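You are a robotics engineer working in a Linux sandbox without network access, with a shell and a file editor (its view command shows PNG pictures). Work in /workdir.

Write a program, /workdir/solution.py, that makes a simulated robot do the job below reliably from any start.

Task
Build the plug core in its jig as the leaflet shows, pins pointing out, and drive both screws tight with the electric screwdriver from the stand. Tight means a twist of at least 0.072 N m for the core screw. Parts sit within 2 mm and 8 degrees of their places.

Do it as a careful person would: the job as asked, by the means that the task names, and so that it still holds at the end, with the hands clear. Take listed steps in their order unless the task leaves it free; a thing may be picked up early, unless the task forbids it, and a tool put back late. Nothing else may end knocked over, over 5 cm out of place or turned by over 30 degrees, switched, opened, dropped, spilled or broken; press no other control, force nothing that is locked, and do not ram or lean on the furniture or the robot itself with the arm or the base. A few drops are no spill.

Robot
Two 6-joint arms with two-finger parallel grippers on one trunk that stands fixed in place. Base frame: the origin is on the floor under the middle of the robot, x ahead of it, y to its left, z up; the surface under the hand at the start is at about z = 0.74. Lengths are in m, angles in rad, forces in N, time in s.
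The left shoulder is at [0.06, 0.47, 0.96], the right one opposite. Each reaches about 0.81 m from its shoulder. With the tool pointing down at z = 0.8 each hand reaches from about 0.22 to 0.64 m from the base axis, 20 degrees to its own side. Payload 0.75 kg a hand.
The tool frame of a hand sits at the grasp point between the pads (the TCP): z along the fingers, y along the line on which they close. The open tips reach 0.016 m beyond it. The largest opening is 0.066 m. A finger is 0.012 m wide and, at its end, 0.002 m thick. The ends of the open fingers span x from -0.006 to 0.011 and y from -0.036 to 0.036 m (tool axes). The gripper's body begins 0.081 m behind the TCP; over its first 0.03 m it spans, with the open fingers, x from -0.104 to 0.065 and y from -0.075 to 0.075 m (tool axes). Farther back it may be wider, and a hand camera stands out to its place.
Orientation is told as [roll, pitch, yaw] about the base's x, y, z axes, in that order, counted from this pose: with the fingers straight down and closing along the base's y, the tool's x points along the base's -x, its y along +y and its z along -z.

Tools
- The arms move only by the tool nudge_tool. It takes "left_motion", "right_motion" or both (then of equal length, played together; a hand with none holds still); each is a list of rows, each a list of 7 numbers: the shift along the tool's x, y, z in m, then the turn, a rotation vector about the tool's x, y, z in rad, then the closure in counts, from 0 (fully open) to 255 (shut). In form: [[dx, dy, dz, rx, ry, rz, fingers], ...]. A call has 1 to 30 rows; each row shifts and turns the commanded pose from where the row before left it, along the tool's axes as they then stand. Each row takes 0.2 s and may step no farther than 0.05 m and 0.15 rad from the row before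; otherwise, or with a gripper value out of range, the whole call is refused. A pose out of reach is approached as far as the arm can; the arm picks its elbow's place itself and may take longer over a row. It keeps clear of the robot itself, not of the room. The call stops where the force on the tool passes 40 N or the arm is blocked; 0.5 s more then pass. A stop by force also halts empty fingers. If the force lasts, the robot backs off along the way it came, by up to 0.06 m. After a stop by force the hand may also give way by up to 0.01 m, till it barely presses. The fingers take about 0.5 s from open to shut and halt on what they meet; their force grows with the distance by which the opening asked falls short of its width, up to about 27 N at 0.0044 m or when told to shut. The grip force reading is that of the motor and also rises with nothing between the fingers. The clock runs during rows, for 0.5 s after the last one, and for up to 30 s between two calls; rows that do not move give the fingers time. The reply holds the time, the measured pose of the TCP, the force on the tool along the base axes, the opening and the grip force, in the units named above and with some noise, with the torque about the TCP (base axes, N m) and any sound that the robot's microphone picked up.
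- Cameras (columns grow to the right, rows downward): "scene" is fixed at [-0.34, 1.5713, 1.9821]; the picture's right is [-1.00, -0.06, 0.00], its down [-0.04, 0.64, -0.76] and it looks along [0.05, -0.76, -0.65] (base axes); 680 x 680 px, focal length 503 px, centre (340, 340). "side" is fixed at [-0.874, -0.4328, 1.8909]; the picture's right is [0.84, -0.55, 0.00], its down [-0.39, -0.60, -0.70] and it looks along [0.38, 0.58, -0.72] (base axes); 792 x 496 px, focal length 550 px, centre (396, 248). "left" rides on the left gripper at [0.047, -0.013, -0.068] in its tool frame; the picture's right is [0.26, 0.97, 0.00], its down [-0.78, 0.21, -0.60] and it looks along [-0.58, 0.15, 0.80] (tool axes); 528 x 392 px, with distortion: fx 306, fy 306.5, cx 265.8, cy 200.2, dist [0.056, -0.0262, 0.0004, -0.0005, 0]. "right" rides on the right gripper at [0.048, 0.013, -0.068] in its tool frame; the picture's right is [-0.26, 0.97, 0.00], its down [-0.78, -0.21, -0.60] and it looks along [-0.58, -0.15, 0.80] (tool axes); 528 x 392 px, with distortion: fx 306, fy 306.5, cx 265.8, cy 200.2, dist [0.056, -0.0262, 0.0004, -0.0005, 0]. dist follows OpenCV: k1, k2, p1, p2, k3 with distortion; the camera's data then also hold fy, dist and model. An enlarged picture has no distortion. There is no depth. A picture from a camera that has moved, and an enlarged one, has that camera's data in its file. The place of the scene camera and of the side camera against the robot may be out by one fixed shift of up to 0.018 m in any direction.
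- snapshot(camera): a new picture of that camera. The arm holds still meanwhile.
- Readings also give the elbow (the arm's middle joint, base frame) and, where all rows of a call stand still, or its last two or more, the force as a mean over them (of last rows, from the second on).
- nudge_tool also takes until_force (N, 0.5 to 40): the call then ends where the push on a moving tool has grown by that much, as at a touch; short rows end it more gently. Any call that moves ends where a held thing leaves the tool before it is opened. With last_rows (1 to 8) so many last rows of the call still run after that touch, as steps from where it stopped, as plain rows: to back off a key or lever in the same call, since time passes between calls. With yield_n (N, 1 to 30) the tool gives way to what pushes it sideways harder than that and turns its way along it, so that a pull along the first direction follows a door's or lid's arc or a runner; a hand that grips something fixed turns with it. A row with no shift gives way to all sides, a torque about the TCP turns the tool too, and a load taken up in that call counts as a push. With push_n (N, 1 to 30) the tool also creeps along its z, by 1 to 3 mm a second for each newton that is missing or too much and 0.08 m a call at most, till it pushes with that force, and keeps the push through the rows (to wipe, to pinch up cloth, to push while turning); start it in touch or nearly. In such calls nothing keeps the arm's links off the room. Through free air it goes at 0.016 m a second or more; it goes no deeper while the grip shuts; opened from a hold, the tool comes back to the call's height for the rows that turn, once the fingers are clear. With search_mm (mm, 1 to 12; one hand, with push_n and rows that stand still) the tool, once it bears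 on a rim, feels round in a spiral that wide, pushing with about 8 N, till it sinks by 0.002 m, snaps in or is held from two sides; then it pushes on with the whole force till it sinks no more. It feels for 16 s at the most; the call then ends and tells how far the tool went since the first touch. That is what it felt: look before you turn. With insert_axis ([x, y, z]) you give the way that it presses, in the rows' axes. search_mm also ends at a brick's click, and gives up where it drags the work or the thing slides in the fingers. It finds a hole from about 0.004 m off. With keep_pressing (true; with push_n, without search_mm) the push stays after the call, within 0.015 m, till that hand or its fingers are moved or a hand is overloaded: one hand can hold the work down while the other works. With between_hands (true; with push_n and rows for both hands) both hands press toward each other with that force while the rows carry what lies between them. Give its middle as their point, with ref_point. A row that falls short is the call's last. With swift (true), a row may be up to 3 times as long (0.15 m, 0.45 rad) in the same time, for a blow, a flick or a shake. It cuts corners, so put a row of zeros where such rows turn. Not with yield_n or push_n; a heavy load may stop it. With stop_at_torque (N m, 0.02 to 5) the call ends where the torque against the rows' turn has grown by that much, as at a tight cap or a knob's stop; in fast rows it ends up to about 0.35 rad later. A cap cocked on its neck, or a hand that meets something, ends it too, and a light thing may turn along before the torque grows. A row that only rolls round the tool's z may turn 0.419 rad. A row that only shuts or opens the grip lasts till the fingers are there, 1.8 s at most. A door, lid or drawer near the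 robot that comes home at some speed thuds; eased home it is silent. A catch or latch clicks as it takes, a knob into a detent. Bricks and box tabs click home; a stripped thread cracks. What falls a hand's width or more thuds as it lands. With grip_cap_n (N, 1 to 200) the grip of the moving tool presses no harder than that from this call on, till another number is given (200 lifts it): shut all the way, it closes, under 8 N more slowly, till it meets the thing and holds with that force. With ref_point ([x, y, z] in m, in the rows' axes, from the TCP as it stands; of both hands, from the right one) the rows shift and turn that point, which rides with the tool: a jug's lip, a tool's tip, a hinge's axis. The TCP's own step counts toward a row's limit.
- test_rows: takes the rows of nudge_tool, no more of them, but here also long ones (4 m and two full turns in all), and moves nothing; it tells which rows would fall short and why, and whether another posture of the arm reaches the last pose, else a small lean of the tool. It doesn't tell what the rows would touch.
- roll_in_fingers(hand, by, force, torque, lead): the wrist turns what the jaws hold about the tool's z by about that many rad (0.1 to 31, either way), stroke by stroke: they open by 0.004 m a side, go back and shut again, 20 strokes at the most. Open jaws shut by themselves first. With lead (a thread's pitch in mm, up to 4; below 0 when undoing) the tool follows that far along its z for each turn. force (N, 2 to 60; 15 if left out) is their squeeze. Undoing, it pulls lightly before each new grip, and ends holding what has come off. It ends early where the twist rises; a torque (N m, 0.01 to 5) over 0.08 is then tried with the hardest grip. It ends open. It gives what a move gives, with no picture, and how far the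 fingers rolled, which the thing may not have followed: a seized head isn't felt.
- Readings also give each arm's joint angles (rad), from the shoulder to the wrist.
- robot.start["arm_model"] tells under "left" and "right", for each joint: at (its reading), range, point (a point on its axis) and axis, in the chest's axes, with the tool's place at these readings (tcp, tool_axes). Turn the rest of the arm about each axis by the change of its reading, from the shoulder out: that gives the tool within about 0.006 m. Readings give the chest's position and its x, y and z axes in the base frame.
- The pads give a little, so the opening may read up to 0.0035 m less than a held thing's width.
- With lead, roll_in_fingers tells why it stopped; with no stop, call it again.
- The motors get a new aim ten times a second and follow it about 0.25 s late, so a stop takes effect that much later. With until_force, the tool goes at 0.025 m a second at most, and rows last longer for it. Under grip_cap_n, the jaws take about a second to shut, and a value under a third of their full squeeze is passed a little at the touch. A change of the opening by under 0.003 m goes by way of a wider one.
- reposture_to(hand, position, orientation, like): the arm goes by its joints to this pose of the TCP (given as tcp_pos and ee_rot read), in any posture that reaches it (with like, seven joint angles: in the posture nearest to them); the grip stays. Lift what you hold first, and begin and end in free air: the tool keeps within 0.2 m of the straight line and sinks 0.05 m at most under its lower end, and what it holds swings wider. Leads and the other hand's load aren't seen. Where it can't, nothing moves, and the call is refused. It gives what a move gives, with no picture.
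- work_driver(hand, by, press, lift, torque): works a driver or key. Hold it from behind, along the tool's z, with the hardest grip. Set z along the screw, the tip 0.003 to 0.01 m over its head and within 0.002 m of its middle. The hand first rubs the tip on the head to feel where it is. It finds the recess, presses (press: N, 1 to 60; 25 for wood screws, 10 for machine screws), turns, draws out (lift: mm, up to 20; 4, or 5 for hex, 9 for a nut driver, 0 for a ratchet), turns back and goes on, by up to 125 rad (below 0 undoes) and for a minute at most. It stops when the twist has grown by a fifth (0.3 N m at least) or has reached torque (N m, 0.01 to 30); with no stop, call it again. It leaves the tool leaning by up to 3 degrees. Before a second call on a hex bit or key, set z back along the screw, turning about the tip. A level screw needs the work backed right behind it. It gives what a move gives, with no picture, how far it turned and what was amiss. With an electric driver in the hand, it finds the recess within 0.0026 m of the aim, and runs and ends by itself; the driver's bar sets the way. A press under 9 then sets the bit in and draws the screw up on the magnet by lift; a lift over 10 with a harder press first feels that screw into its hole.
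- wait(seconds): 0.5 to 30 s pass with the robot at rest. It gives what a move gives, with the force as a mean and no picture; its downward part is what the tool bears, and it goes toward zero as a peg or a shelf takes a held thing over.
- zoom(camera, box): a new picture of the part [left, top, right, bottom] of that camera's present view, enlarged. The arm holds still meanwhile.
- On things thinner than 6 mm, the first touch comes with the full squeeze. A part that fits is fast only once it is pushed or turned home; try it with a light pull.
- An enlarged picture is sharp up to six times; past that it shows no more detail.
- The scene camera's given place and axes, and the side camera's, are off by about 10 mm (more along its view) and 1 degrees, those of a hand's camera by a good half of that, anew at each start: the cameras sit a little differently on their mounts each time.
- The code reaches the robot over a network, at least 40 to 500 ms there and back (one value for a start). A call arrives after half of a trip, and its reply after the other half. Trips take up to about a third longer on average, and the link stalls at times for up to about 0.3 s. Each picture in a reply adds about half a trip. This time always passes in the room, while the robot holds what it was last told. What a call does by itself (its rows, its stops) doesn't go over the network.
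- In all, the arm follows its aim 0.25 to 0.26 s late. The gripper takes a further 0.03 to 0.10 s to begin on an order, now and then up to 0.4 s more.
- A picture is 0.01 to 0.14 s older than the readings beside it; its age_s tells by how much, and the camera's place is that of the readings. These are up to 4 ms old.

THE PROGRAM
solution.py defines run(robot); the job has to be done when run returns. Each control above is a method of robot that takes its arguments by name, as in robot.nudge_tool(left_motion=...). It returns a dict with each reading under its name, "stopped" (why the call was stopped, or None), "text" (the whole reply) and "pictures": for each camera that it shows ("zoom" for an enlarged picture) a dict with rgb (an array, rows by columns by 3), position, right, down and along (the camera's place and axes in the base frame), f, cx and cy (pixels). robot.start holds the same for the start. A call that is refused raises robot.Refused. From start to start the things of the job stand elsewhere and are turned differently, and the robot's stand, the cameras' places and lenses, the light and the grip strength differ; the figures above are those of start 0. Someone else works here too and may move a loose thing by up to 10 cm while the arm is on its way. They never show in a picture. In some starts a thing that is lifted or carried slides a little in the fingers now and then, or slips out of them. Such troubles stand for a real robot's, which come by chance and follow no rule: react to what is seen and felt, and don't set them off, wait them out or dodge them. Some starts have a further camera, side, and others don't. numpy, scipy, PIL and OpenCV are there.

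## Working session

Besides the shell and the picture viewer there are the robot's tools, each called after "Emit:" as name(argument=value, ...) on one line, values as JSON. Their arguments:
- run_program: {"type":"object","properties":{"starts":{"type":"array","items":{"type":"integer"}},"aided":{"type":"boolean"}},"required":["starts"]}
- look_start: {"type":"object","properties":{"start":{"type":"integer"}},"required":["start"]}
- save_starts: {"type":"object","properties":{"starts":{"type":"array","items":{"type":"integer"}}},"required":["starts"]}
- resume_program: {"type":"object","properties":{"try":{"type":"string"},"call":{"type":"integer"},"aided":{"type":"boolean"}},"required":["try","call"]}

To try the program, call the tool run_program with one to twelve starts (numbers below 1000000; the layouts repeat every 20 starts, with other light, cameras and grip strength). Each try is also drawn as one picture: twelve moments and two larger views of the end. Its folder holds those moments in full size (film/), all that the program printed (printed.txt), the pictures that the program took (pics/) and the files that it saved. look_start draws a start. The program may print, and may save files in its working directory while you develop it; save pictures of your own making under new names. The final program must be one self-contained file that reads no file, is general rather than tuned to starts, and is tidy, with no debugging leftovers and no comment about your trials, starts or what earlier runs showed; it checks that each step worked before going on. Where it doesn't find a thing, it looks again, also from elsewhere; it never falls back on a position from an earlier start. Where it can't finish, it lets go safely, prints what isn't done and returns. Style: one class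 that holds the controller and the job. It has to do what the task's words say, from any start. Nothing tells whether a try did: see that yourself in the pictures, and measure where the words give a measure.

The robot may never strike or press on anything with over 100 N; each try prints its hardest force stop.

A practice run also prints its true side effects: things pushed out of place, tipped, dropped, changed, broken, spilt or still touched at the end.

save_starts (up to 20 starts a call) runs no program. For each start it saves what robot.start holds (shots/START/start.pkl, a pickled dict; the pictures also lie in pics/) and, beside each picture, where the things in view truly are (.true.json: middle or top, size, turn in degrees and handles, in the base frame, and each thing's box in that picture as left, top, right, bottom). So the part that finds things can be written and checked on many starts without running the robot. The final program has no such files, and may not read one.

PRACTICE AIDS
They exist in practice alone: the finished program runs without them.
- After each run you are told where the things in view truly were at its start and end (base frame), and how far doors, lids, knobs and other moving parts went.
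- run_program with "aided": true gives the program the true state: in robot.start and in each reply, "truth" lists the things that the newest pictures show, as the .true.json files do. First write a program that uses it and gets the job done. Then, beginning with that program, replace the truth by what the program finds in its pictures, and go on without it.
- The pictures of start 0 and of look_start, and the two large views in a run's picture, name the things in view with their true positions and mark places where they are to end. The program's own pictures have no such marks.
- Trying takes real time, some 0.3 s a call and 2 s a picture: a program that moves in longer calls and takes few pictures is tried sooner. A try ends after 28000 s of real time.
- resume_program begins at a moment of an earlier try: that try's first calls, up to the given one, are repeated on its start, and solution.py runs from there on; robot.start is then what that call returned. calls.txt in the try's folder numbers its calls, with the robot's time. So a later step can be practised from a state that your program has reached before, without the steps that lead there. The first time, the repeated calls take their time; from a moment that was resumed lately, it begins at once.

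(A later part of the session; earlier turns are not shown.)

View /workdir/v/m.png

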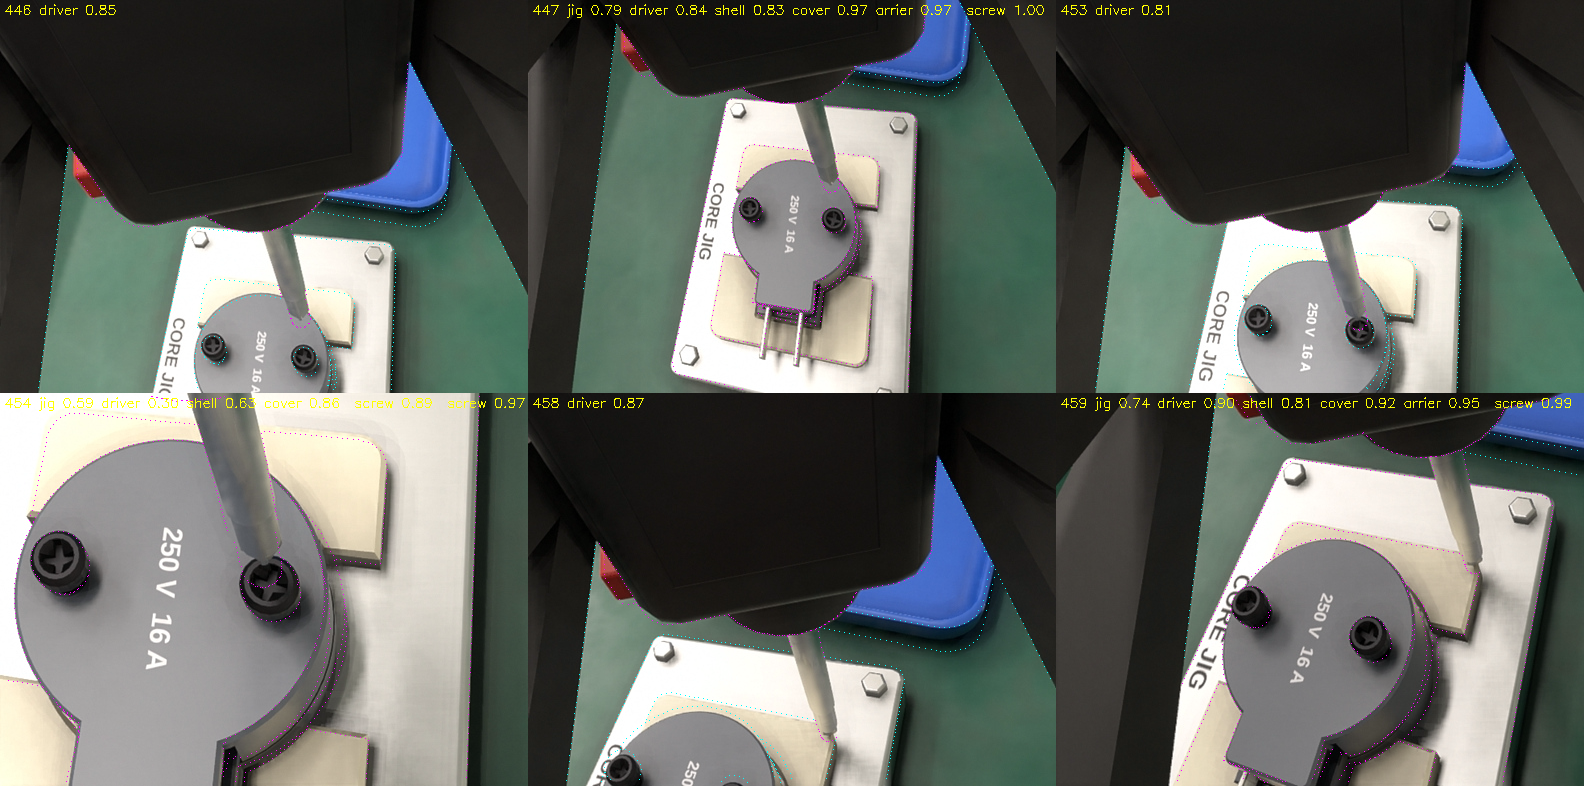

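```bash
cd /workdir && ls src dev && wc -l src/* dev/*.py && cat mk && cat src/a_geom.py src/b_shapes.py
```

```text
dev:
base.py
bk.py
drv.pkl
e2.py
e3.py
e4.py
e5.py
e6.py
e7.py
e8.py
fing.pkl
harness.py
kin.py
m1.py
m10.py
m11.py
m12.py
m13.py
m14.py
m2.py
m3.py
m4.py
m5.py
m6.py
m7.py
m8.py
m9.py
mod.py
mont.py
mv.py
ov.py
standv.pkl
t1.py
t2.py
t3.py
t4.py
top.py
util.py

src:
a_geom.py
b_shapes.py
c_vision.py
d_arm.py
e_job.py
f_handle.py
   176 src/a_geom.py
   100 src/b_shapes.py
   295 src/c_vision.py
   182 src/d_arm.py
   450 src/e_job.py
   136 src/f_handle.py
    55 dev/base.py
    68 dev/bk.py
    24 dev/e2.py
    27 dev/e3.py
    20 dev/e4.py
    15 dev/e5.py
    13 dev/e6.py
    31 dev/e7.py
    27 dev/e8.py
    60 dev/harness.py
    13 dev/kin.py
    11 dev/m1.py
     4 dev/m10.py
    18 dev/m11.py
    14 dev/m12.py
    20 dev/m13.py
    16 dev/m14.py
     9 dev/m2.py
    12 dev/m3.py
    50 dev/m4.py
    20 dev/m5.py
    12 dev/m6.py
    29 dev/m7.py
    18 dev/m8.py
    22 dev/m9.py
    73 dev/mod.py
    16 dev/mont.py
    12 dev/mv.py
    24 dev/ov.py
     4 dev/t1.py
     6 dev/t2.py
    12 dev/t3.py
    26 dev/t4.py
    23 dev/top.py
    45 dev/util.py
  2188 total
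#!/bin/bash
cd /workdir; if [ -n "$1" ]; then cat src/[a-y]_*.py dev/harness.py dev/$1.py > solution.py; else cat src/*.py > solution.py; fi; python -c "import solution"
"""Builds the plug core in its jig and drives both screws.

The arms are soft and their readings are off by millimetres and degrees, so every fine move is
steered by the hand's own camera: solid models of the parts are fitted to the edges in its picture.
Lengths are in metres, except that shapes are written down in millimetres.
"""
import itertools

import cv2
import numpy as np
from scipy.spatial.transform import Rotation

MM = 0.001
DEG = np.pi / 180
HANDS = ("left", "right")
TABLE = 0.74
UP = np.array([0.0, 0.0, 1.0])
FINGERS_DOWN = np.diag([-1.0, 1.0, -1.0])


# ---------------------------------------------------------------- poses

def frame(rotation=None, position=(0, 0, 0)):
    pose = np.eye(4)
    if rotation is not None:
        pose[:3, :3] = rotation
    pose[:3, 3] = position
    return pose


def inverse(pose):
    return frame(pose[:3, :3].T, -pose[:3, :3].T @ pose[:3, 3])


def about_y(angle):
    c, s = np.cos(angle), np.sin(angle)
    return np.array([[c, 0, s], [0, 1, 0], [-s, 0, c]])


def about_z(angle):
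    c, s = np.cos(angle), np.sin(angle)
    return np.array([[c, -s, 0], [s, c, 0], [0, 0, 1]])


def turn(vector):
    return Rotation.from_rotvec(vector).as_matrix()


def turn_vector(rotation):
    return Rotation.from_matrix(rotation).as_rotvec()


def apply(pose, points):
    return np.asarray(points) @ pose[:3, :3].T + pose[:3, 3]


def shifted(pose, shift):
    return frame(pose[:3, :3], pose[:3, 3] + shift)


def moved(pose, step):
    """The pose after a shift and a turn (six numbers) along its own axes."""
    return pose @ frame(turn(step[3:]), step[:3])


def step_between(start, end):
    """The six numbers by which `moved` leads from start to end."""
    change = inverse(start) @ end
    return np.r_[change[:3, 3], turn_vector(change[:3, :3])]


def yaw_of(pose):
    return np.arctan2(pose[1, 0], pose[0, 0])


def wrapped(angle):
    return (angle + np.pi) % (2 * np.pi) - np.pi


def length(vector):
    return np.linalg.norm(vector, axis=-1)


def unit(vector):
    return vector / np.maximum(length(vector), 1e-12)[..., None]


def spread(x, y, z, roll, pitch, yaw):
    """Six standard deviations of a pose, given in millimetres and degrees."""
    return np.array([x * MM, y * MM, z * MM, roll * DEG, pitch * DEG, yaw * DEG])


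# ---------------------------------------------------------------- solids

def arc(radius, start=0, end=360, centre=(0, 0), count=24):
    angles = np.linspace(start, end, count, endpoint=end - start != 360) * DEG
    return np.c_[np.cos(angles), np.sin(angles)] * radius + centre


def box(x0, x1, y0, y1, radius=0):
    if not radius:
        return np.array([(x1, y1), (x0, y1), (x0, y0), (x1, y0)], float)
    corners = box(x0 + radius, x1 - radius, y0 + radius, y1 - radius)
    return np.vstack([arc(radius, 90 * k, 90 * k + 90, c, 5) for k, c in enumerate(corners)])


def keyhole(radius, nose, half_width):
    angle = np.arcsin(half_width / radius) / DEG
    return np.vstack([arc(radius, angle, 360 - angle, count=36), (nose, -half_width), (nose, half_width)])


def inset(outline, distance):
    inward = unit(np.roll(outline, -1, 0) - outline)[:, ::-1] * (-1, 1)
    before = np.roll(inward, 1, 0)
    return outline + distance * (inward + before) / (1 + np.sum(inward * before, 1))[:, None]


def prism(outline, z0, z1, colour, top=None, pockets=(), wall=None, trust=(1, 1, 0.3), pose=None, bevel=0):
    """Faces and edges of an upright solid with an anticlockwise outline.

    `top` is the upper outline where it differs, a pocket is (outline, height of its floor, shade),
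    and `trust` weighs the upper, upright and lower edges as evidence in a picture.
    """
    pose = np.eye(4) if pose is None else pose
    colour = np.array(colour, float)
    wall = 0.6 * colour if wall is None else np.array(wall, float)
    axis = pose[:3, 2]
    faces, edges = [], []

    def ring(points, z):
        return apply(pose, np.c_[points, np.full(len(points), z)] * MM)

    def add_walls(rings, shades, weights):
        count = len(rings[0])
        bands = [unit(np.cross(np.roll(high, -1, 0) - low, high - np.roll(low, -1, 0)))
                 for low, high in zip(rings, rings[1:])]
        normals = [[-axis] * count, *bands, [axis] * count]
        for (k, low), i in itertools.product(enumerate(rings), range(count)):
            j = (i + 1) % count
            edges.append((low[i], low[j], normals[k][i], normals[k + 1][i], weights[2 * (2 * k < len(rings))]))
            if k < len(bands):
                high = rings[k + 1]
                faces.append(([np.array([low[i], low[j], high[j], high[i]])], bands[k][i], shades[k]))
                edges.append((low[i], high[i], bands[k][i - 1], bands[k][i], weights[1]))

    rings, shades = [ring(outline, z0 + bevel), ring(outline if top is None else top, z1 - bevel)], [wall]
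    if bevel:
        rings, shades = [ring(inset(outline, bevel), z0), *rings, ring(inset(outline, bevel), z1)], [wall, wall, colour]
    add_walls(rings, shades, trust)
    lid = [rings[-1]]
    for rim, floor, shade in pockets:
        lid.append(ring(rim[::-1], z1))
        add_walls([ring(rim[::-1], floor), lid[-1]], [shade * colour], (trust[0], 0, 0))
        faces.append(([ring(rim, floor)], axis, shade * colour))
    faces += [(lid, axis, colour), (rings[:1], -axis, wall)]
    return faces, [edge for edge in edges if edge[4] > 0]


def solid(*prisms):
    """Several prisms as one model, in arrays."""
    faces = [face for part in prisms for face in part[0]]
    edges = [edge for part in prisms for edge in part[1]]
    loops, count = [], 0
    for face in faces:
        ends = count + np.cumsum([0] + [len(loop) for loop in face[0]])
        loops.append([slice(a, b) for a, b in zip(ends, ends[1:])])
        count = ends[-1]
    model = {"points": np.vstack([loop for face in faces for loop in face[0]]), "loops": loops,
             "centre": np.array([face[0][0].mean(0) for face in faces]),
             "normal": np.array([face[1] for face in faces]),
             "colour": np.array([face[2] for face in faces])}
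    for k, key in enumerate(("start", "end", "one side", "other side", "trust")):
        model[key] = np.array([edge[k] for edge in edges])
    return model


# ---------------------------------------------------------------- the things of the job

GREEN, BLUE, ORANGE, RED = (62, 110, 88), (60, 105, 220), (225, 100, 55), (205, 45, 40)
BLACK, GREY, STEEL, PALE = (45, 45, 46), (112, 118, 126), (175, 180, 182), (205, 208, 200)
IVORY, BRASS = (245, 242, 220), (225, 195, 105)

JIG_FLOOR, SHELL_FLANGE, SHELL_TOP, SLOT_FLOOR, STAND_TOP = 12.0, 8.0, 12.0, 4.0, 70.0
SCREW_HOLE = 16.5


def at(x, y, z):
    return frame(None, np.array([x, y, z]) * MM)


def jig_shape():
    rear = np.vstack([(-14.1, 31.1), box(-36.2, 0, -31.1, 31.1, 5)[5:15], (-14.1, -31.1),
                      arc(25.6, 236.5, 123.5, count=14)])
    corners = box(0, 46.3, -31.1, 31.1, 5)
    front = np.vstack([(14.1, -31.1), corners[15:], corners[:5], (14.1, 31.1), arc(25.6, 56.5, 29.3, count=4),
                       (35.6, 12.5), (35.6, -12.5), arc(25.6, -29.3, -56.5, count=4)])
    return solid(prism(box(-62, 62, -46, 46, 5), 0, JIG_FLOOR, STEEL, wall=GREEN, trust=(0.5, 0, 0)),
                 *[prism(pad, JIG_FLOOR, JIG_FLOOR + 6, IVORY, trust=(1, 0, 0)) for pad in (rear, front)])


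def shell_shape():
    slots = [box(-5.45, 17.35, 4.25, 9.3), box(-5.45, 17.35, -9.3, -4.25), box(-7.95, 18.85, -2.05, 2.05),
             box(-18.4, -9.7, -6.35, 6.35), box(20.65, 32.4, -8.9, 8.9),
             arc(2.75, centre=(0, SCREW_HOLE), count=16), arc(2.75, centre=(0, -SCREW_HOLE), count=16)]
    return solid(prism(keyhole(25, 35, 12), 0, SHELL_FLANGE, 0.75 * np.array(GREY)),
                 prism(keyhole(22, 35, 12), SHELL_FLANGE, SHELL_TOP, GREY, wall=0.5 * np.array(GREY),
                       pockets=[(slot, SLOT_FLOOR, 0.3) for slot in slots], trust=(1, 1, 0)))


def cover_shape():
    holes = [(arc(2.95, centre=(0, y), count=16), 14.5, 0.3) for y in (SCREW_HOLE, -SCREW_HOLE)]
    return solid(prism(arc(25, 30, 330, count=36), 0, 14, GREY, trust=(0, 1, 0.3)),
                 prism(keyhole(25, 32.9, 11.1), 14, 16, GREY, pockets=holes))


def fork_shape():
    prongs = [prism(box(x, x + 7.9, -2, 2), 10, 16, BRASS, trust=(0.6, 0.3, 0), bevel=0.5) for x in (-11, 3.1)]
    return solid(prism(box(-11, 11, -2, 2), 0, 11.2, BRASS, trust=(0.6, 0.6, 1), bevel=0.4), *prongs)


def carrier_shape():
    pins = [prism(box(5.5, 23.5, y - 0.75, y + 0.75), 7, 13, PALE, trust=(1, 0, 0)) for y in (-6.35, 6.35)]
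    return solid(prism(box(-5.5, 5.5, -8.5, 8.5), 0, 16, 1.3 * np.array(BLACK)), *pins)


def screw_shape():
    return solid(prism(arc(2.5, count=16), 0, 16, BLACK, wall=BLACK),
                 prism(arc(4.3), 16, 21, BLACK, wall=BLACK, trust=(1, 1, 1)))


def driver_shape():
    chrome, plastic = {"wall": STEEL, "trust": (1, 1, 1)}, {"wall": BLACK, "trust": (1, 1, 1)}
    return solid(prism(arc(0.85, count=12), 0, 5.5, STEEL, top=arc(2.8, count=12), **chrome),
                 prism(arc(2.8, count=12), 5.5, 23, STEEL, **chrome),
                 prism(arc(3.3, count=12), 23, 86, STEEL, wall=STEEL, trust=(0, 0.4, 0)),
                 prism(arc(7), 86, 93.7, BLACK, top=arc(13.8), **plastic),
                 prism(arc(13.8), 93.7, 117, BLACK, **plastic),
                 prism(box(-21, 21, -21, 21, 5.5), 116.8, 220, BLACK, **plastic),
                 prism(box(-4, 4, -30, -13), 98, 108, RED, wall=RED, trust=(0.3, 0.3, 0.3)))


def finger_section(z, opening, side):
    """The outline of one finger at the height z of the tool's frame."""
    x0, x1, inner, outer = (np.interp(z, (-81, -50, -30, 15.5), row) for row in
                            ((-30, -23.1, -16.3, -0.8), (22, 22.2, 18.2, 9.1), (4, 5, 4.4, 0.2), (28, 28, 21.7, 1.7)))
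    return box(x0, x1, *sorted(side * (opening / 2 + y) for y in (inner, outer)))


def fingers_shape(opening):
    return solid(*[prism(finger_section(z0, opening, side), z0, z1, BLACK, top=finger_section(z1, opening, side),
                         wall=BLACK, trust=(trust, trust, 0))
                   for side in (1, -1) for z0, z1, trust in ((-30, 15.5, 1), (-50, -30, 0), (-70, -50, 0))])


SHAPES = {
    "jig": jig_shape(), "shell": shell_shape(), "cover": cover_shape(), "fork": fork_shape(),
    "carrier": carrier_shape(), "screw": screw_shape(), "driver": driver_shape(),
    "divider": solid(prism(box(-13, 13, -1.5, 1.5), 0, 16, 1.3 * np.array(BLACK))),
    "cutout": solid(prism(box(-4, 4, -6, 6), 0, 16, IVORY, wall=0.7 * np.array(IVORY), trust=(1, 1, 1))),
    "holder": solid(prism(box(-82, 82, -41.85, 41.85, 7.8), 0, 10, ORANGE, wall=0.4 * np.array(ORANGE))),
    "tray": solid(prism(box(-105, 105, -55, 55, 12), 0, 14, BLUE, pockets=[(box(-102, 102, -52, 52, 9), 4, 0.95)])),
    "stand": solid(prism(box(-52, 52, -35.4, 35.4), 0, STAND_TOP, PALE, wall=0.72 * np.array(PALE),
                         pockets=[(arc(5.3, count=16), 6, 0.3)], trust=(1, 1, 0.5)),
                   prism(box(-72, 72, -10, 10), 0, 5, STEEL, trust=(0, 0, 0))),
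    "leaflet": solid(prism(box(-210, 210, 0, 193), 0, 265, PALE, top=box(-210, 210, 130, 140), wall=PALE)),
}


def kind_of(name):
    return name.split()[-1]


def size_of(name):
    return np.ptp(SHAPES[kind_of(name)]["points"], axis=0).max()
```

```bash
cd /workdir && cat src/c_vision.py src/d_arm.py
```

```text
# ---------------------------------------------------------------- pictures

NEAR = 0.01


def project(picture, points):
    """Pixels of points given in the camera's frame."""
    return points[..., :2] / np.maximum(points[..., 2:], 1e-4) * picture["f"] + picture["centre"]


def sight_lines(picture, pixels):
    flat = (np.asarray(pixels, float) - picture["centre"]) / picture["f"]
    return np.concatenate([flat, np.ones_like(flat[..., :1])], -1)


def as_picture(reply):
    return {"rgb": reply["rgb"].astype(np.float32), "f": reply["f"],
            "centre": np.array([reply["cx"], reply["cy"]]) - 0.5}


def shrunk(picture, factor):
    rgb = cv2.resize(picture["rgb"], None, fx=1 / factor, fy=1 / factor, interpolation=cv2.INTER_AREA)
    return {"rgb": rgb, "f": picture["f"] / factor, "centre": (picture["centre"] + 0.5) / factor - 0.5}


def sample(image, pixels, mode=cv2.INTER_LINEAR):
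    grid = np.asarray(pixels, np.float32).reshape(len(pixels), -1, 2)
    values = cv2.remap(image, grid, None, mode, borderMode=cv2.BORDER_REPLICATE)
    return values.reshape(np.shape(pixels)[:-1] + image.shape[2:])


def in_front(loop):
    """The part of a polygon that lies in front of the camera."""
    kept = []
    for a, b in zip(loop, np.roll(loop, -1, 0)):
        if a[2] >= NEAR:
            kept.append(a)
        if (a[2] >= NEAR) != (b[2] >= NEAR):
            kept.append(a + (b - a) * (NEAR - a[2]) / (b[2] - a[2]))
    return np.array(kept).reshape(-1, 3)


def render(picture, bodies, ground):
    """Flat colours, inverse depth and body number at each pixel, for bodies posed in the camera's frame."""
    height, width = picture["rgb"].shape[:2]
    nearness = np.zeros((height, width), np.float32)
    face_at = np.zeros((height, width), np.int32)
    colours, owners = [ground], [-1]
    across = ((np.arange(width) - picture["centre"][0]) / picture["f"]).astype(np.float32)
    down = ((np.arange(height) - picture["centre"][1]) / picture["f"]).astype(np.float32)
    for number, body in enumerate(bodies):
        model, pose = body["model"], body["pose"]
        points = apply(pose, model["points"])
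        pixels = project(picture, points)
        normals = model["normal"] @ pose[:3, :3].T
        offsets = np.sum(normals * apply(pose, model["centre"]), 1)
        cut = points[:, 2].min() < NEAR
        for face in np.flatnonzero(offsets < -1e-6):
            loops = [project(picture, in_front(points[s])) if cut else pixels[s] for s in model["loops"][face]]
            if not len(loops[0]):
                continue
            x0, y0 = np.maximum(loops[0].min(0), 0).astype(int)
            x1, y1 = np.minimum(loops[0].max(0) + 2, (width, height)).astype(int)
            if x0 >= x1 or y0 >= y1:
                continue
            mask = np.zeros((y1 - y0, x1 - x0), np.uint8)
            cv2.fillPoly(mask, [((p - (x0, y0)) * 16).astype(np.int32) for p in loops if len(p)], 1, shift=4)
            a, b, c = (normals[face] / offsets[face]).tolist()
            depths = np.maximum(points[model["loops"][face][0], 2], NEAR)
            plane = np.clip(a * across[x0:x1] + (b * down[y0:y1, None] + c), 1 / depths.max(), 1 / depths.min())
            nearer = (mask > 0) & (plane > nearness[y0:y1, x0:x1])
            nearness[y0:y1, x0:x1][nearer] = plane[nearer]
            face_at[y0:y1, x0:x1][nearer] = len(colours)
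            colours.append(model["colour"][face])
            owners.append(number)
    return np.array(colours, np.float32)[face_at], nearness, np.array(owners, np.float32)[face_at]


def visible_edges(picture, body, drawing, spacing=5.0):
    """Points on the body's edges that should show, with the change of colour expected across each."""
    colours, nearness, _ = drawing
    model, pose = body["model"], body["pose"]
    start, end = apply(pose, model["start"]), apply(pose, model["end"])
    facing = [np.sum(model[side] @ pose[:3, :3].T * (start + end), 1) < 0 for side in ("one side", "other side")]
    sharp = np.sum(model["one side"] * model["other side"], 1) < 0.75
    shown = (facing[0] != facing[1]) | (facing[0] & facing[1] & sharp)
    lengths = np.minimum(length(project(picture, end) - project(picture, start)), 600) * shown
    ends = np.cumsum(lengths)
    along = np.arange(spacing / 2, ends[-1], spacing)
    edge = np.searchsorted(ends, along)
    share = ((ends[edge] - along) / lengths[edge])[:, None]
    local = model["start"][edge] * share + model["end"][edge] * (1 - share)
    points = apply(pose, local)
    pixels = project(picture, points)
    tangent = unit(project(picture, points + 0.01 * (end - start)[edge]) - pixels)
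    normal = tangent[:, ::-1] * (1, -1)
    found = {"local": local, "pixel": pixels, "normal": normal, "trust": model["trust"][edge],
             "change": np.zeros_like(local)}
    if not len(local):
        return found
    sides = pixels[:, None] + normal[:, None] * np.array([-1.6, 1.6])[:, None]
    colour = sample(colours, sides, cv2.INTER_NEAREST)
    change = colour[:, 1] - colour[:, 0]
    nearest = 1 / np.maximum(sample(nearness, sides, cv2.INTER_NEAREST).min(1), 1e-3)
    keep = (length(change) > 0.15 * length(colour.mean(1)) + 6) & (points[:, 2] > NEAR)
    keep &= points[:, 2] < nearest * (1 + 3 / picture["f"]) + 0.5 * MM
    keep &= np.all((pixels > 3) & (pixels < np.array(colours.shape[1::-1]) - 4), 1)
    found["change"] = unit(change)
    return {key: value[keep] for key, value in found.items()}


def edge_candidates(picture, edges, reach):
    """For each edge point the offsets (pixels along its normal) and strengths of the likeliest edges."""
    offsets = np.arange(-reach - 2, reach + 3)
    normal = edges["normal"][:, None]
    line = edges["pixel"][:, None] + normal * offsets[:, None]
    profile = sum(sample(picture["rgb"], line + k * normal[..., ::-1] * (1, -1)) for k in (-2, -1, 0, 1, 2)) / 5
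    slope = profile[:, 2:] - profile[:, :-2]
    rise = np.einsum("nkc,nc->nk", slope, edges["change"])
    before, here, after = rise[:, :-2], rise[:, 1:-1], rise[:, 2:]
    contrast = np.maximum(here, 0) ** 2 / (length(slope[:, 1:-1]) + 1) / (length(profile[:, 2:-2]) + 60)
    strength = np.where((here > before) & (here >= after), contrast ** 2 / (contrast ** 2 + 0.06 ** 2), 0)
    place = offsets[2:-2] + 0.5 * (after - before) / np.maximum(2 * here - before - after, 1e-6)
    best = np.argsort(-strength, 1)[:, :4]
    return np.clip(np.take_along_axis(place, best, 1), -99, 99), np.take_along_axis(strength, best, 1)


def edge_jacobian(picture, points, normal, pose):
    """How far edge points move along their normals (pixels) per step of the pose that carries them."""
    pull = np.c_[normal, -np.sum(normal * points[:, :2], 1) / points[:, 2]] * picture["f"] / points[:, 2:]
    return np.hstack([pull @ pose[:3, :3], np.cross(points - pose[:3, 3], pull) @ pose[:3, :3]])


def refine(picture, bodies, groups, ground, reaches=(10, 4)):
    """Fits bodies to the picture's edges, moving them in place.

    A group has a `pose` (camera frame), the `spread` by which that may be off and the `step` taken
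    so far; it carries all bodies that list it in their `groups`, and all groups that list it too.
    Each fitted body gets `match`, the share of its edges found, and `shown`, their length in pixels.
    """
    names = list(groups)
    stiffness = np.concatenate([groups[name]["spread"] for name in names]) ** -2.0
    fitted = [body for body in bodies if body.get("fitted", body["groups"])]
    for reach in reaches:
        drawing = render(picture, bodies, ground)
        parts = []
        for number, body in enumerate(fitted):
            edges = body["edges"] = visible_edges(picture, body, drawing)
            body["match"], body["shown"] = 0.0, 5.0 * edges["trust"].sum()
            if len(edges["trust"]):
                points = apply(body["pose"], edges["local"])
                rows = [edge_jacobian(picture, points, edges["normal"], groups[name]["pose"])
                        * (name in body["groups"]) for name in names]
                parts.append((np.hstack(rows), *edge_candidates(picture, edges, reach), edges["trust"],
                              np.full(len(points), number)))
        if not parts:
            return
        rows, places, strengths, trust, owner = map(np.concatenate, zip(*parts))
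        taken = np.concatenate([groups[name]["step"] for name in names])
        step = np.zeros(len(taken))
        for width in np.geomspace(0.6 * reach, max(0.9, 0.15 * reach), 12):
            odds = strengths * np.exp(-0.5 * ((places - (rows @ step)[:, None]) / width) ** 2)
            total = odds.sum(1) + 1e-9
            weight = trust * total / (total + 0.15) / 1.5 ** 2
            normal = rows.T @ (rows * weight[:, None]) + np.diag(stiffness)
            step = np.linalg.solve(normal, rows.T @ (weight * (odds * places).sum(1) / total) - stiffness * taken)
        hit = np.minimum(1, 3 * strengths * np.exp(-0.5 * ((places - (rows @ step)[:, None]) / 1.3) ** 2)).max(1)
        for number in np.unique(owner):
            fitted[number]["match"] = np.average(hit[owner == number], weights=trust[owner == number])
        covariance = np.linalg.inv(normal)
        for k, name in enumerate(names):
            groups[name]["doubt"] = covariance[6 * k:6 * k + 6, 6 * k:6 * k + 6]
            move_group(bodies, groups, name, step[6 * k:6 * k + 6])


def move_group(bodies, groups, name, step):
    group = groups[name]
    axes, pivot = group["pose"][:3, :3], group["pose"][:3, 3]
    change = frame(turn(axes @ step[3:]), pivot + axes @ step[:3]) @ frame(None, -pivot)
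    group["step"] = group["step"] + step
    for item in [*bodies, *groups.values()]:
        if item is group or name in item.get("groups", ()):
            item["pose"] = change @ item["pose"]


def slopes_of(picture, margin):
    """Colour gradients (rows by columns by 6), evened out for contrast, with a blank margin round them."""
    rgb = cv2.GaussianBlur(picture["rgb"], (0, 0), 0.8)
    slopes = np.concatenate([cv2.Sobel(rgb, -1, 1, 0), cv2.Sobel(rgb, -1, 0, 1)], 2)
    slopes /= (length(slopes) + 0.25 * (length(rgb) + 60))[..., None]
    return np.pad(slopes, ((margin, margin), (margin, margin), (0, 0)))


def best_shift(picture, bodies, groups, name, ground, reach, trials=((0, 0, 0, 0, 0, 0),)):
    """Slides a group over the picture by up to `reach` pixels, after each trial step.

    Returns how well its edges fit at best, and the step that brings it there.
    """
    drawing = render(picture, bodies, ground)
    members = [(body["pose"], visible_edges(picture, body, drawing, 2.0))
               for body in bodies if name in body["groups"] and body.get("fitted", True)]
    points = np.vstack([apply(pose, edges["local"]) for pose, edges in members])
    if len(points) < 8:
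        return 0.0, np.zeros(6)
    few = slice(None, None, 1 + len(points) // 300)
    normal, change, trust = (np.concatenate([edges[key] for _, edges in members])[few]
                             for key in ("normal", "change", "trust"))
    wanted = (normal[:, :, None] * change[:, None, :]).reshape(-1, 6).astype(np.float32)
    slopes = slopes_of(picture, reach)
    pose, size = groups[name]["pose"], 2 * reach + 1
    offsets = np.stack(np.meshgrid(np.arange(size), np.arange(size)), -1) - reach
    best = (-1.0, None)
    for trial in trials:
        tried = moved(pose, np.array(trial, float))
        there = apply(tried @ inverse(pose), points[few])
        pixels = np.clip(np.rint(project(picture, there)).astype(int), 0, np.array(picture["rgb"].shape[1::-1]) - 1)
        votes = sum(weight * np.maximum(slopes[y:y + size, x:x + size] @ want, 0) ** 2
                    for (x, y), want, weight in zip(pixels, wanted, trust.tolist())) / trust.sum()
        votes = votes * (1 - 0.12 * (length(offsets) / reach) ** 2)
        if votes.max() > best[0]:
            middle = there.mean(0)
            sight = sight_lines(picture, project(picture, middle) + offsets.reshape(-1, 2)[votes.argmax()])
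            best = (float(votes.max()), step_between(pose, shifted(tried, sight * middle[2] - middle)))
    return best


def copies(bodies, groups):
    return [dict(body) for body in bodies], {name: dict(group) for name, group in groups.items()}


def evidence(bodies):
    """The length of edges found, less a penalty for those missed, in pixels."""
    return sum(body["shown"] * (body["match"] - 0.5) for body in bodies if body["fitted"])


def track(picture, bodies, groups):
    """The bodies and groups fitted to the picture; a group that fits badly is sought farther off."""
    def settled(scene):
        refine(shrunk(picture, 2), *scene, GREEN, (8, 4))
        refine(picture, *scene, GREEN, (5, 3))
        return scene

    best = settled(copies(bodies, groups))
    small = shrunk(picture, 3)
    for number, name in enumerate(groups):
        if all(body["match"] > 0.85 for body in best[0] if body["name"] == name):
            continue
        scene = copies(*best) if number else copies(bodies, groups)
        move_group(*scene, name, -scene[1][name]["step"])
        doubt, distance = groups[name]["spread"], length(groups[name]["pose"][:3, 3])
        reach = int(np.clip(3 * doubt[:3].max() / distance * small["f"], 3, 60))
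        trials = np.outer((0, -1, 1), doubt * (np.arange(6) == 3 + doubt[3:].argmax()))
        move_group(*scene, name, best_shift(small, *scene, name, GREEN, reach, trials)[1])
        best = max(best, settled(scene), key=lambda fit: evidence(fit[0]))
    return best


def colour_masks(picture):
    """Where the picture shows each colour of the job, judged against the green of the table."""
    def shades(rgb):
        return cv2.split(cv2.cvtColor(rgb, cv2.COLOR_RGB2HSV))

    rgb = cv2.GaussianBlur(picture["rgb"], (0, 0), 0.7)
    hue, depth, value = shades(rgb)
    table = (abs(hue - 155) < 35) & (depth > 0.2) & (value > 45)
    if table.mean() > 0.03:
        hue, depth, value = shades(rgb * np.float32(GREEN / np.median(rgb[table], 0)))
    return {"green": (abs(hue - 155) < 25) & (depth > 0.22) & (value > 55),
            "blue": (abs(hue - 222) < 22) & (depth > 0.45) & (value > 70),
            "orange": (abs(hue - 15) < 13) & (depth > 0.45) & (value > 110),
            "red": (abs(hue - 180) > 167) & (depth > 0.45) & (value > 90),
            "brass": (abs(hue - 60) < 33) & (depth > 0.3) & (value > 70),
            "pale": (depth < 0.2) & (value > 145),
            "grey": (depth < np.where(abs(hue - 222) < 30, 0.42, 0.2)) & (value < 190),
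            "black": (depth < 0.35) & (value < 70)}


def outline_fits(picture, votes, model, poses, reach):
    """Slides the model's outline in each pose over a map of votes; the poses so found, best first."""
    middle = model["points"].mean(0)
    centre = apply(poses[0], middle)
    scale = 24 * centre[2] / picture["f"] / length(model["points"] - middle).max()
    slack = int(reach / centre[2] * picture["f"] * scale) + 1
    corner = project(picture, centre) * scale - 32
    window = {"rgb": np.zeros((64, 64, 3)), "f": picture["f"] * scale, "centre": picture["centre"] * scale - corner}
    votes = cv2.warpAffine(votes, np.c_[np.eye(2) * scale, slack - corner], (64 + 2 * slack,) * 2)
    fits = []
    for pose in poses:
        outline = render(window, [{"model": model, "pose": pose}], GREEN)[2] + 1
        _, score, _, place = cv2.minMaxLoc(cv2.matchTemplate(votes, outline, cv2.TM_CCORR))
        shift = (np.array(place) - slack) * centre[2] / window["f"]
        fits.append((score / max(outline.sum(), 1), shifted(pose, np.r_[shift, 0])))
    return sorted(fits, key=lambda fit: -fit[0])


# ---------------------------------------------------------------- the arms

UPPER_ARM, FOREARM, HAND = 0.30594, 0.30, 0.19974
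SHOULDERS = {"left": np.array([0.06, 0.47, 0.96]), "right": np.array([0.06, -0.47, 0.96])}
STRAIGHTEST = 0.3
LOWEST = np.array([-2.0, -1.2, STRAIGHTEST + 0.05, -2.9, 0.25, -2.9])
HIGHEST = np.array([2.0, 1.38, 2.6, 2.9, 2.1, 2.9])
PLAY = np.array([4.5, 11.0, 4.5, 2.5, 1.0, 3.0]) * 0.001
STIFFNESS = np.array([90.0, 265.0, 227.0, 90.0, 90.0, 15.0])
TIP = np.array([4.2, 0.0, 15.5]) * MM


def forward(hand, joints):
    """The tool's pose for the angles of waist, shoulder, elbow and the three wrist joints."""
    upper_arm = about_z(joints[0]) @ about_y(joints[1])
    forearm = upper_arm @ about_y(joints[2])
    tool = forearm @ about_z(joints[3]) @ about_y(joints[4]) @ about_z(joints[5])
    return frame(tool, SHOULDERS[hand] + UPPER_ARM * upper_arm[:, 2] + FOREARM * forearm[:, 2] + HAND * tool[:, 2])


def backward(hand, poses):
    """Joint angles for one or many poses of the tool; the arm points at those out of reach."""
    wrist = poses[..., :3, 3] - HAND * poses[..., :3, 2] - SHOULDERS[hand]
    span = length(wrist)
    waist = np.arctan2(wrist[..., 1], wrist[..., 0])
    elbow = np.arccos(np.clip((span ** 2 - UPPER_ARM ** 2 - FOREARM ** 2) / (2 * UPPER_ARM * FOREARM), -1, 1))
    elbow = np.maximum(elbow, STRAIGHTEST)
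    shoulder = (np.arccos(wrist[..., 2] / span)
                - np.arctan2(FOREARM * np.sin(elbow), UPPER_ARM + FOREARM * np.cos(elbow)))
    forearm = Rotation.from_euler("ZY", np.stack([waist, shoulder + elbow], -1)).as_matrix()
    rest = forearm.swapaxes(-1, -2) @ poses[..., :3, :3]
    return np.stack([waist, shoulder, elbow, np.arctan2(rest[..., 1, 2], rest[..., 0, 2]),
                     np.arccos(np.clip(rest[..., 2, 2], -1, 1)), np.arctan2(rest[..., 2, 1], -rest[..., 2, 0])], -1)


def arm_jacobian(hand, joints, point):
    """How a point of the tool shifts and the tool turns (base axes) per radian of each joint."""
    rotation, pivot, axes, pivots = np.eye(3), SHOULDERS[hand], [], []
    for angle, axis, link in zip(joints, (2, 1, 1, 2, 1, 2), (0, UPPER_ARM, FOREARM, 0, 0, HAND)):
        rotation = rotation @ (about_z if axis == 2 else about_y)(angle)
        axes.append(rotation[:, axis])
        pivots.append(pivot)
        pivot = pivot + link * rotation[:, 2]
    return np.hstack([np.cross(axes, pivot + rotation @ point - pivots), axes]).T


def gap_between(pose, goal, point):
    return np.r_[apply(goal, point) - apply(pose, point), turn_vector(goal[:3, :3] @ pose[:3, :3].T)]


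def sag(hand, joints, load=0.0):
    """By how much the joints rest off their aim under the arm's own weight and a load (N) at the fingertips."""
    weight = np.array([0, 10.5, 8.5, 7.0, 7.0, 7.0])
    torques = weight * arm_jacobian(hand, joints, (-0.015, 0, -0.11))[2] + load * arm_jacobian(hand, joints, TIP)[2]
    return -torques / STIFFNESS


def joint_errors(joints, errors):
    """What the joint readings lack: a constant for each, and the bending of shoulder and elbow."""
    forearm = FOREARM * np.sin(joints[..., 1] + joints[..., 2])
    levers = np.stack([UPPER_ARM * np.sin(joints[..., 1]) + forearm, forearm], -1)
    return errors[:6] + levers * errors[6:8] @ np.eye(6)[1:3]


def true_pose(hand, joints, errors):
    """The tool's pose given the errors of the joints, of the hand's mounting, and a shift for the rest."""
    return shifted(moved(forward(hand, joints + joint_errors(joints, errors)), errors[8:14]), errors[14:])


def strain(joints):
    """A cost that rises near the ends of the joints' ranges and is infinite beyond them."""
    room = np.minimum(joints - LOWEST, HIGHEST - joints)
    return np.where(room.min(-1) > 0, np.sum(np.clip(1 - room / 0.3, 0, 1) ** 2, -1) * 2, np.inf)


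def hand_pose(tip, heading, pitch):
    """The tool with its fingertips at a point; with pitch they lean away from the camera's side."""
    rotation = about_z(heading) @ about_y(-pitch) @ FINGERS_DOWN
    return frame(rotation, tip - rotation @ TIP)


def raised(pose, height):
    return shifted(pose, height * UP)


def lattice(xs, ys, zs):
    return np.array(list(itertools.product(xs, ys, zs)), float)


def hand_points(opening):
    """Points on the fingertips, the fingers and the rest of the hand, in the tool's frame."""
    def fingers(heights):
        rims = [np.c_[finger_section(z, opening, side), [z] * 4] for z in heights for side in (1, -1)]
        return np.vstack([(rim * k + np.roll(rim, 1, 0) * (3 - k)) / 3 for rim in rims for k in range(3)])

    rail = lattice((-30, -5, 20), np.linspace(-75, 75, 9), (-81, -105))
    bracket = lattice((-104, -85, -65, -45), (-22, 0, 22), (-96, -120))
    camera = lattice((35, 62), (-28, -9, 9, 28), (-62, -95))
    wrist = np.vstack([np.c_[arc(35, count=8), [z] * 8] for z in range(-220, -110, 20)])
    return [points * MM for points in (fingers((15.5, 13, 10.5, 8, 5.5, 3)), fingers(range(-72, 1, 9)),
                                       np.vstack([rail, bracket, camera, wrist]))]


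def forearm_points(hand, joints):
    """Points along the underside of the forearm, for many postures."""
    waist, shoulder, forearm = joints[:, :1], joints[:, 1:2], joints[:, 1:2] + joints[:, 2:3]
    along = np.linspace(0, FOREARM, 12)
    out = UPPER_ARM * np.sin(shoulder) + along * np.sin(forearm)
    up = UPPER_ARM * np.cos(shoulder) + along * np.cos(forearm) - 0.035
    return np.concatenate([np.stack([out * np.cos(waist) - side * np.sin(waist),
                                     out * np.sin(waist) + side * np.cos(waist), up], -1)
                           for side in (-0.03, 0, 0.03)], 1) + SHOULDERS[hand]


# ---------------------------------------------------------------- room to move

def height_maps(bodies):
    """Heights over the bench in cells of a millimetre, widened by 0, 3, 10 and 22 cells."""
    above = frame(np.diag([1.0, -1.0, -1.0]), (0.45, 0, TABLE + 200))
    sheet = {"rgb": np.zeros((1600, 900, 0)), "f": 200 / MM, "centre": np.array([450.0, 800.0])}
    nearness = render(sheet, [dict(body, pose=inverse(above) @ body["pose"]) for body in bodies], GREEN)[1]
    heights = np.maximum(above[2, 3] - 1 / np.maximum(nearness, 1e-3), TABLE).astype(np.float32)
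    heights[:, :175] = PLATFORM_TOP
    return [cv2.dilate(heights, np.ones((2 * cells + 1,) * 2, np.uint8)) for cells in (0, 3, 10, 22)]


def height_under(heights, points):
    columns = np.clip(np.rint(points[..., 0] / MM).astype(int), 0, heights.shape[1] - 1)
    rows = np.clip(np.rint(800 - points[..., 1] / MM).astype(int), 0, heights.shape[0] - 1)
    return heights[rows, columns]


def headroom(heights, poses, points):
    """For each pose, how far the lowest of the points that it carries is above what lies under it."""
    placed = points @ poses[:, :3, :3].swapaxes(1, 2) + poses[:, None, :3, 3]
    return np.min(placed[..., 2] - height_under(heights, placed), 1)


def resting_poses(kind):
    """The ways in which a thing can lie on a floor at z = 0, with its middle over the origin."""
    points = SHAPES[kind]["points"]
    rotations = [np.eye(3)]
    return [frame(rotation, -np.r_[(points @ rotation.T).mean(0)[:2], (points @ rotation.T)[:, 2].min()])
            for rotation in rotations]


def grips(point, closing, width, cost, pitches, slides=(0,)):
    """Ways to pinch a thing at a point (mm) across the direction `closing` (degrees round its z)."""
    return [(hand_pose(np.array(point) * MM, (closing + side) * DEG, pitch * DEG) @ at(slide, 0, 0), width,
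             cost + (pitch / (25 if 0 < pitch < 50 else 40)) ** 2 * (abs(pitch) < 50) + abs(slide) / 4)
            for side in (-90, 90) for pitch in pitches for slide in slides]


def grip_table():
    """For each kind of part the tool's poses in the part's frame, the widths pinched and the costs."""
    upright, any_way = np.arange(-48, 49, 6), np.arange(-180, 180, 15)

    def block(lengthwise, crosswise, crosswise_cost):
        ways = []
        for closing, width, cost in ((0, lengthwise, 0), (90, crosswise, crosswise_cost)):
            if width:
                ways += grips((0, 0, 10.5), closing, width, cost, upright, (-3, 0, 3))
                ways += grips((0, 0, 12.5), closing, width, cost + 0.6, upright, (-3, 0, 3))
                ways += grips((0, 0, 8), closing, width, cost + 2, any_way, (-3.5, 0, 3.5))
        return ways

    def disc(height, width, closings, cost):
        return [way for closing in closings
                for way in grips((0, 0, height), closing, width, cost * abs(closing - 90), upright)]

    ways = {"fork": block(22, 4, 2), "divider": block(26, 3, 2), "cutout": block(8, 12, -1),
            "carrier": block(0, 17, 0), "shell": disc(4.8, 50, range(70, 111, 5), 0.02),
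            "cover": disc(8, 50, range(50, 131, 10), 0.01), "screw": disc(18, 8.6, range(0, 180, 15), 0),
            "driver": [way for pitch in range(-90, -64, 5)
                       for way in grips((0, 0, 135), 90, 42, abs(pitch + 72) / 30, [pitch])]}
    return {kind: dict(zip(("pose", "width", "cost"), map(np.array, zip(*rows)))) for kind, rows in ways.items()}


PLATFORM_TOP = 0.84
GRIPS = grip_table()
```

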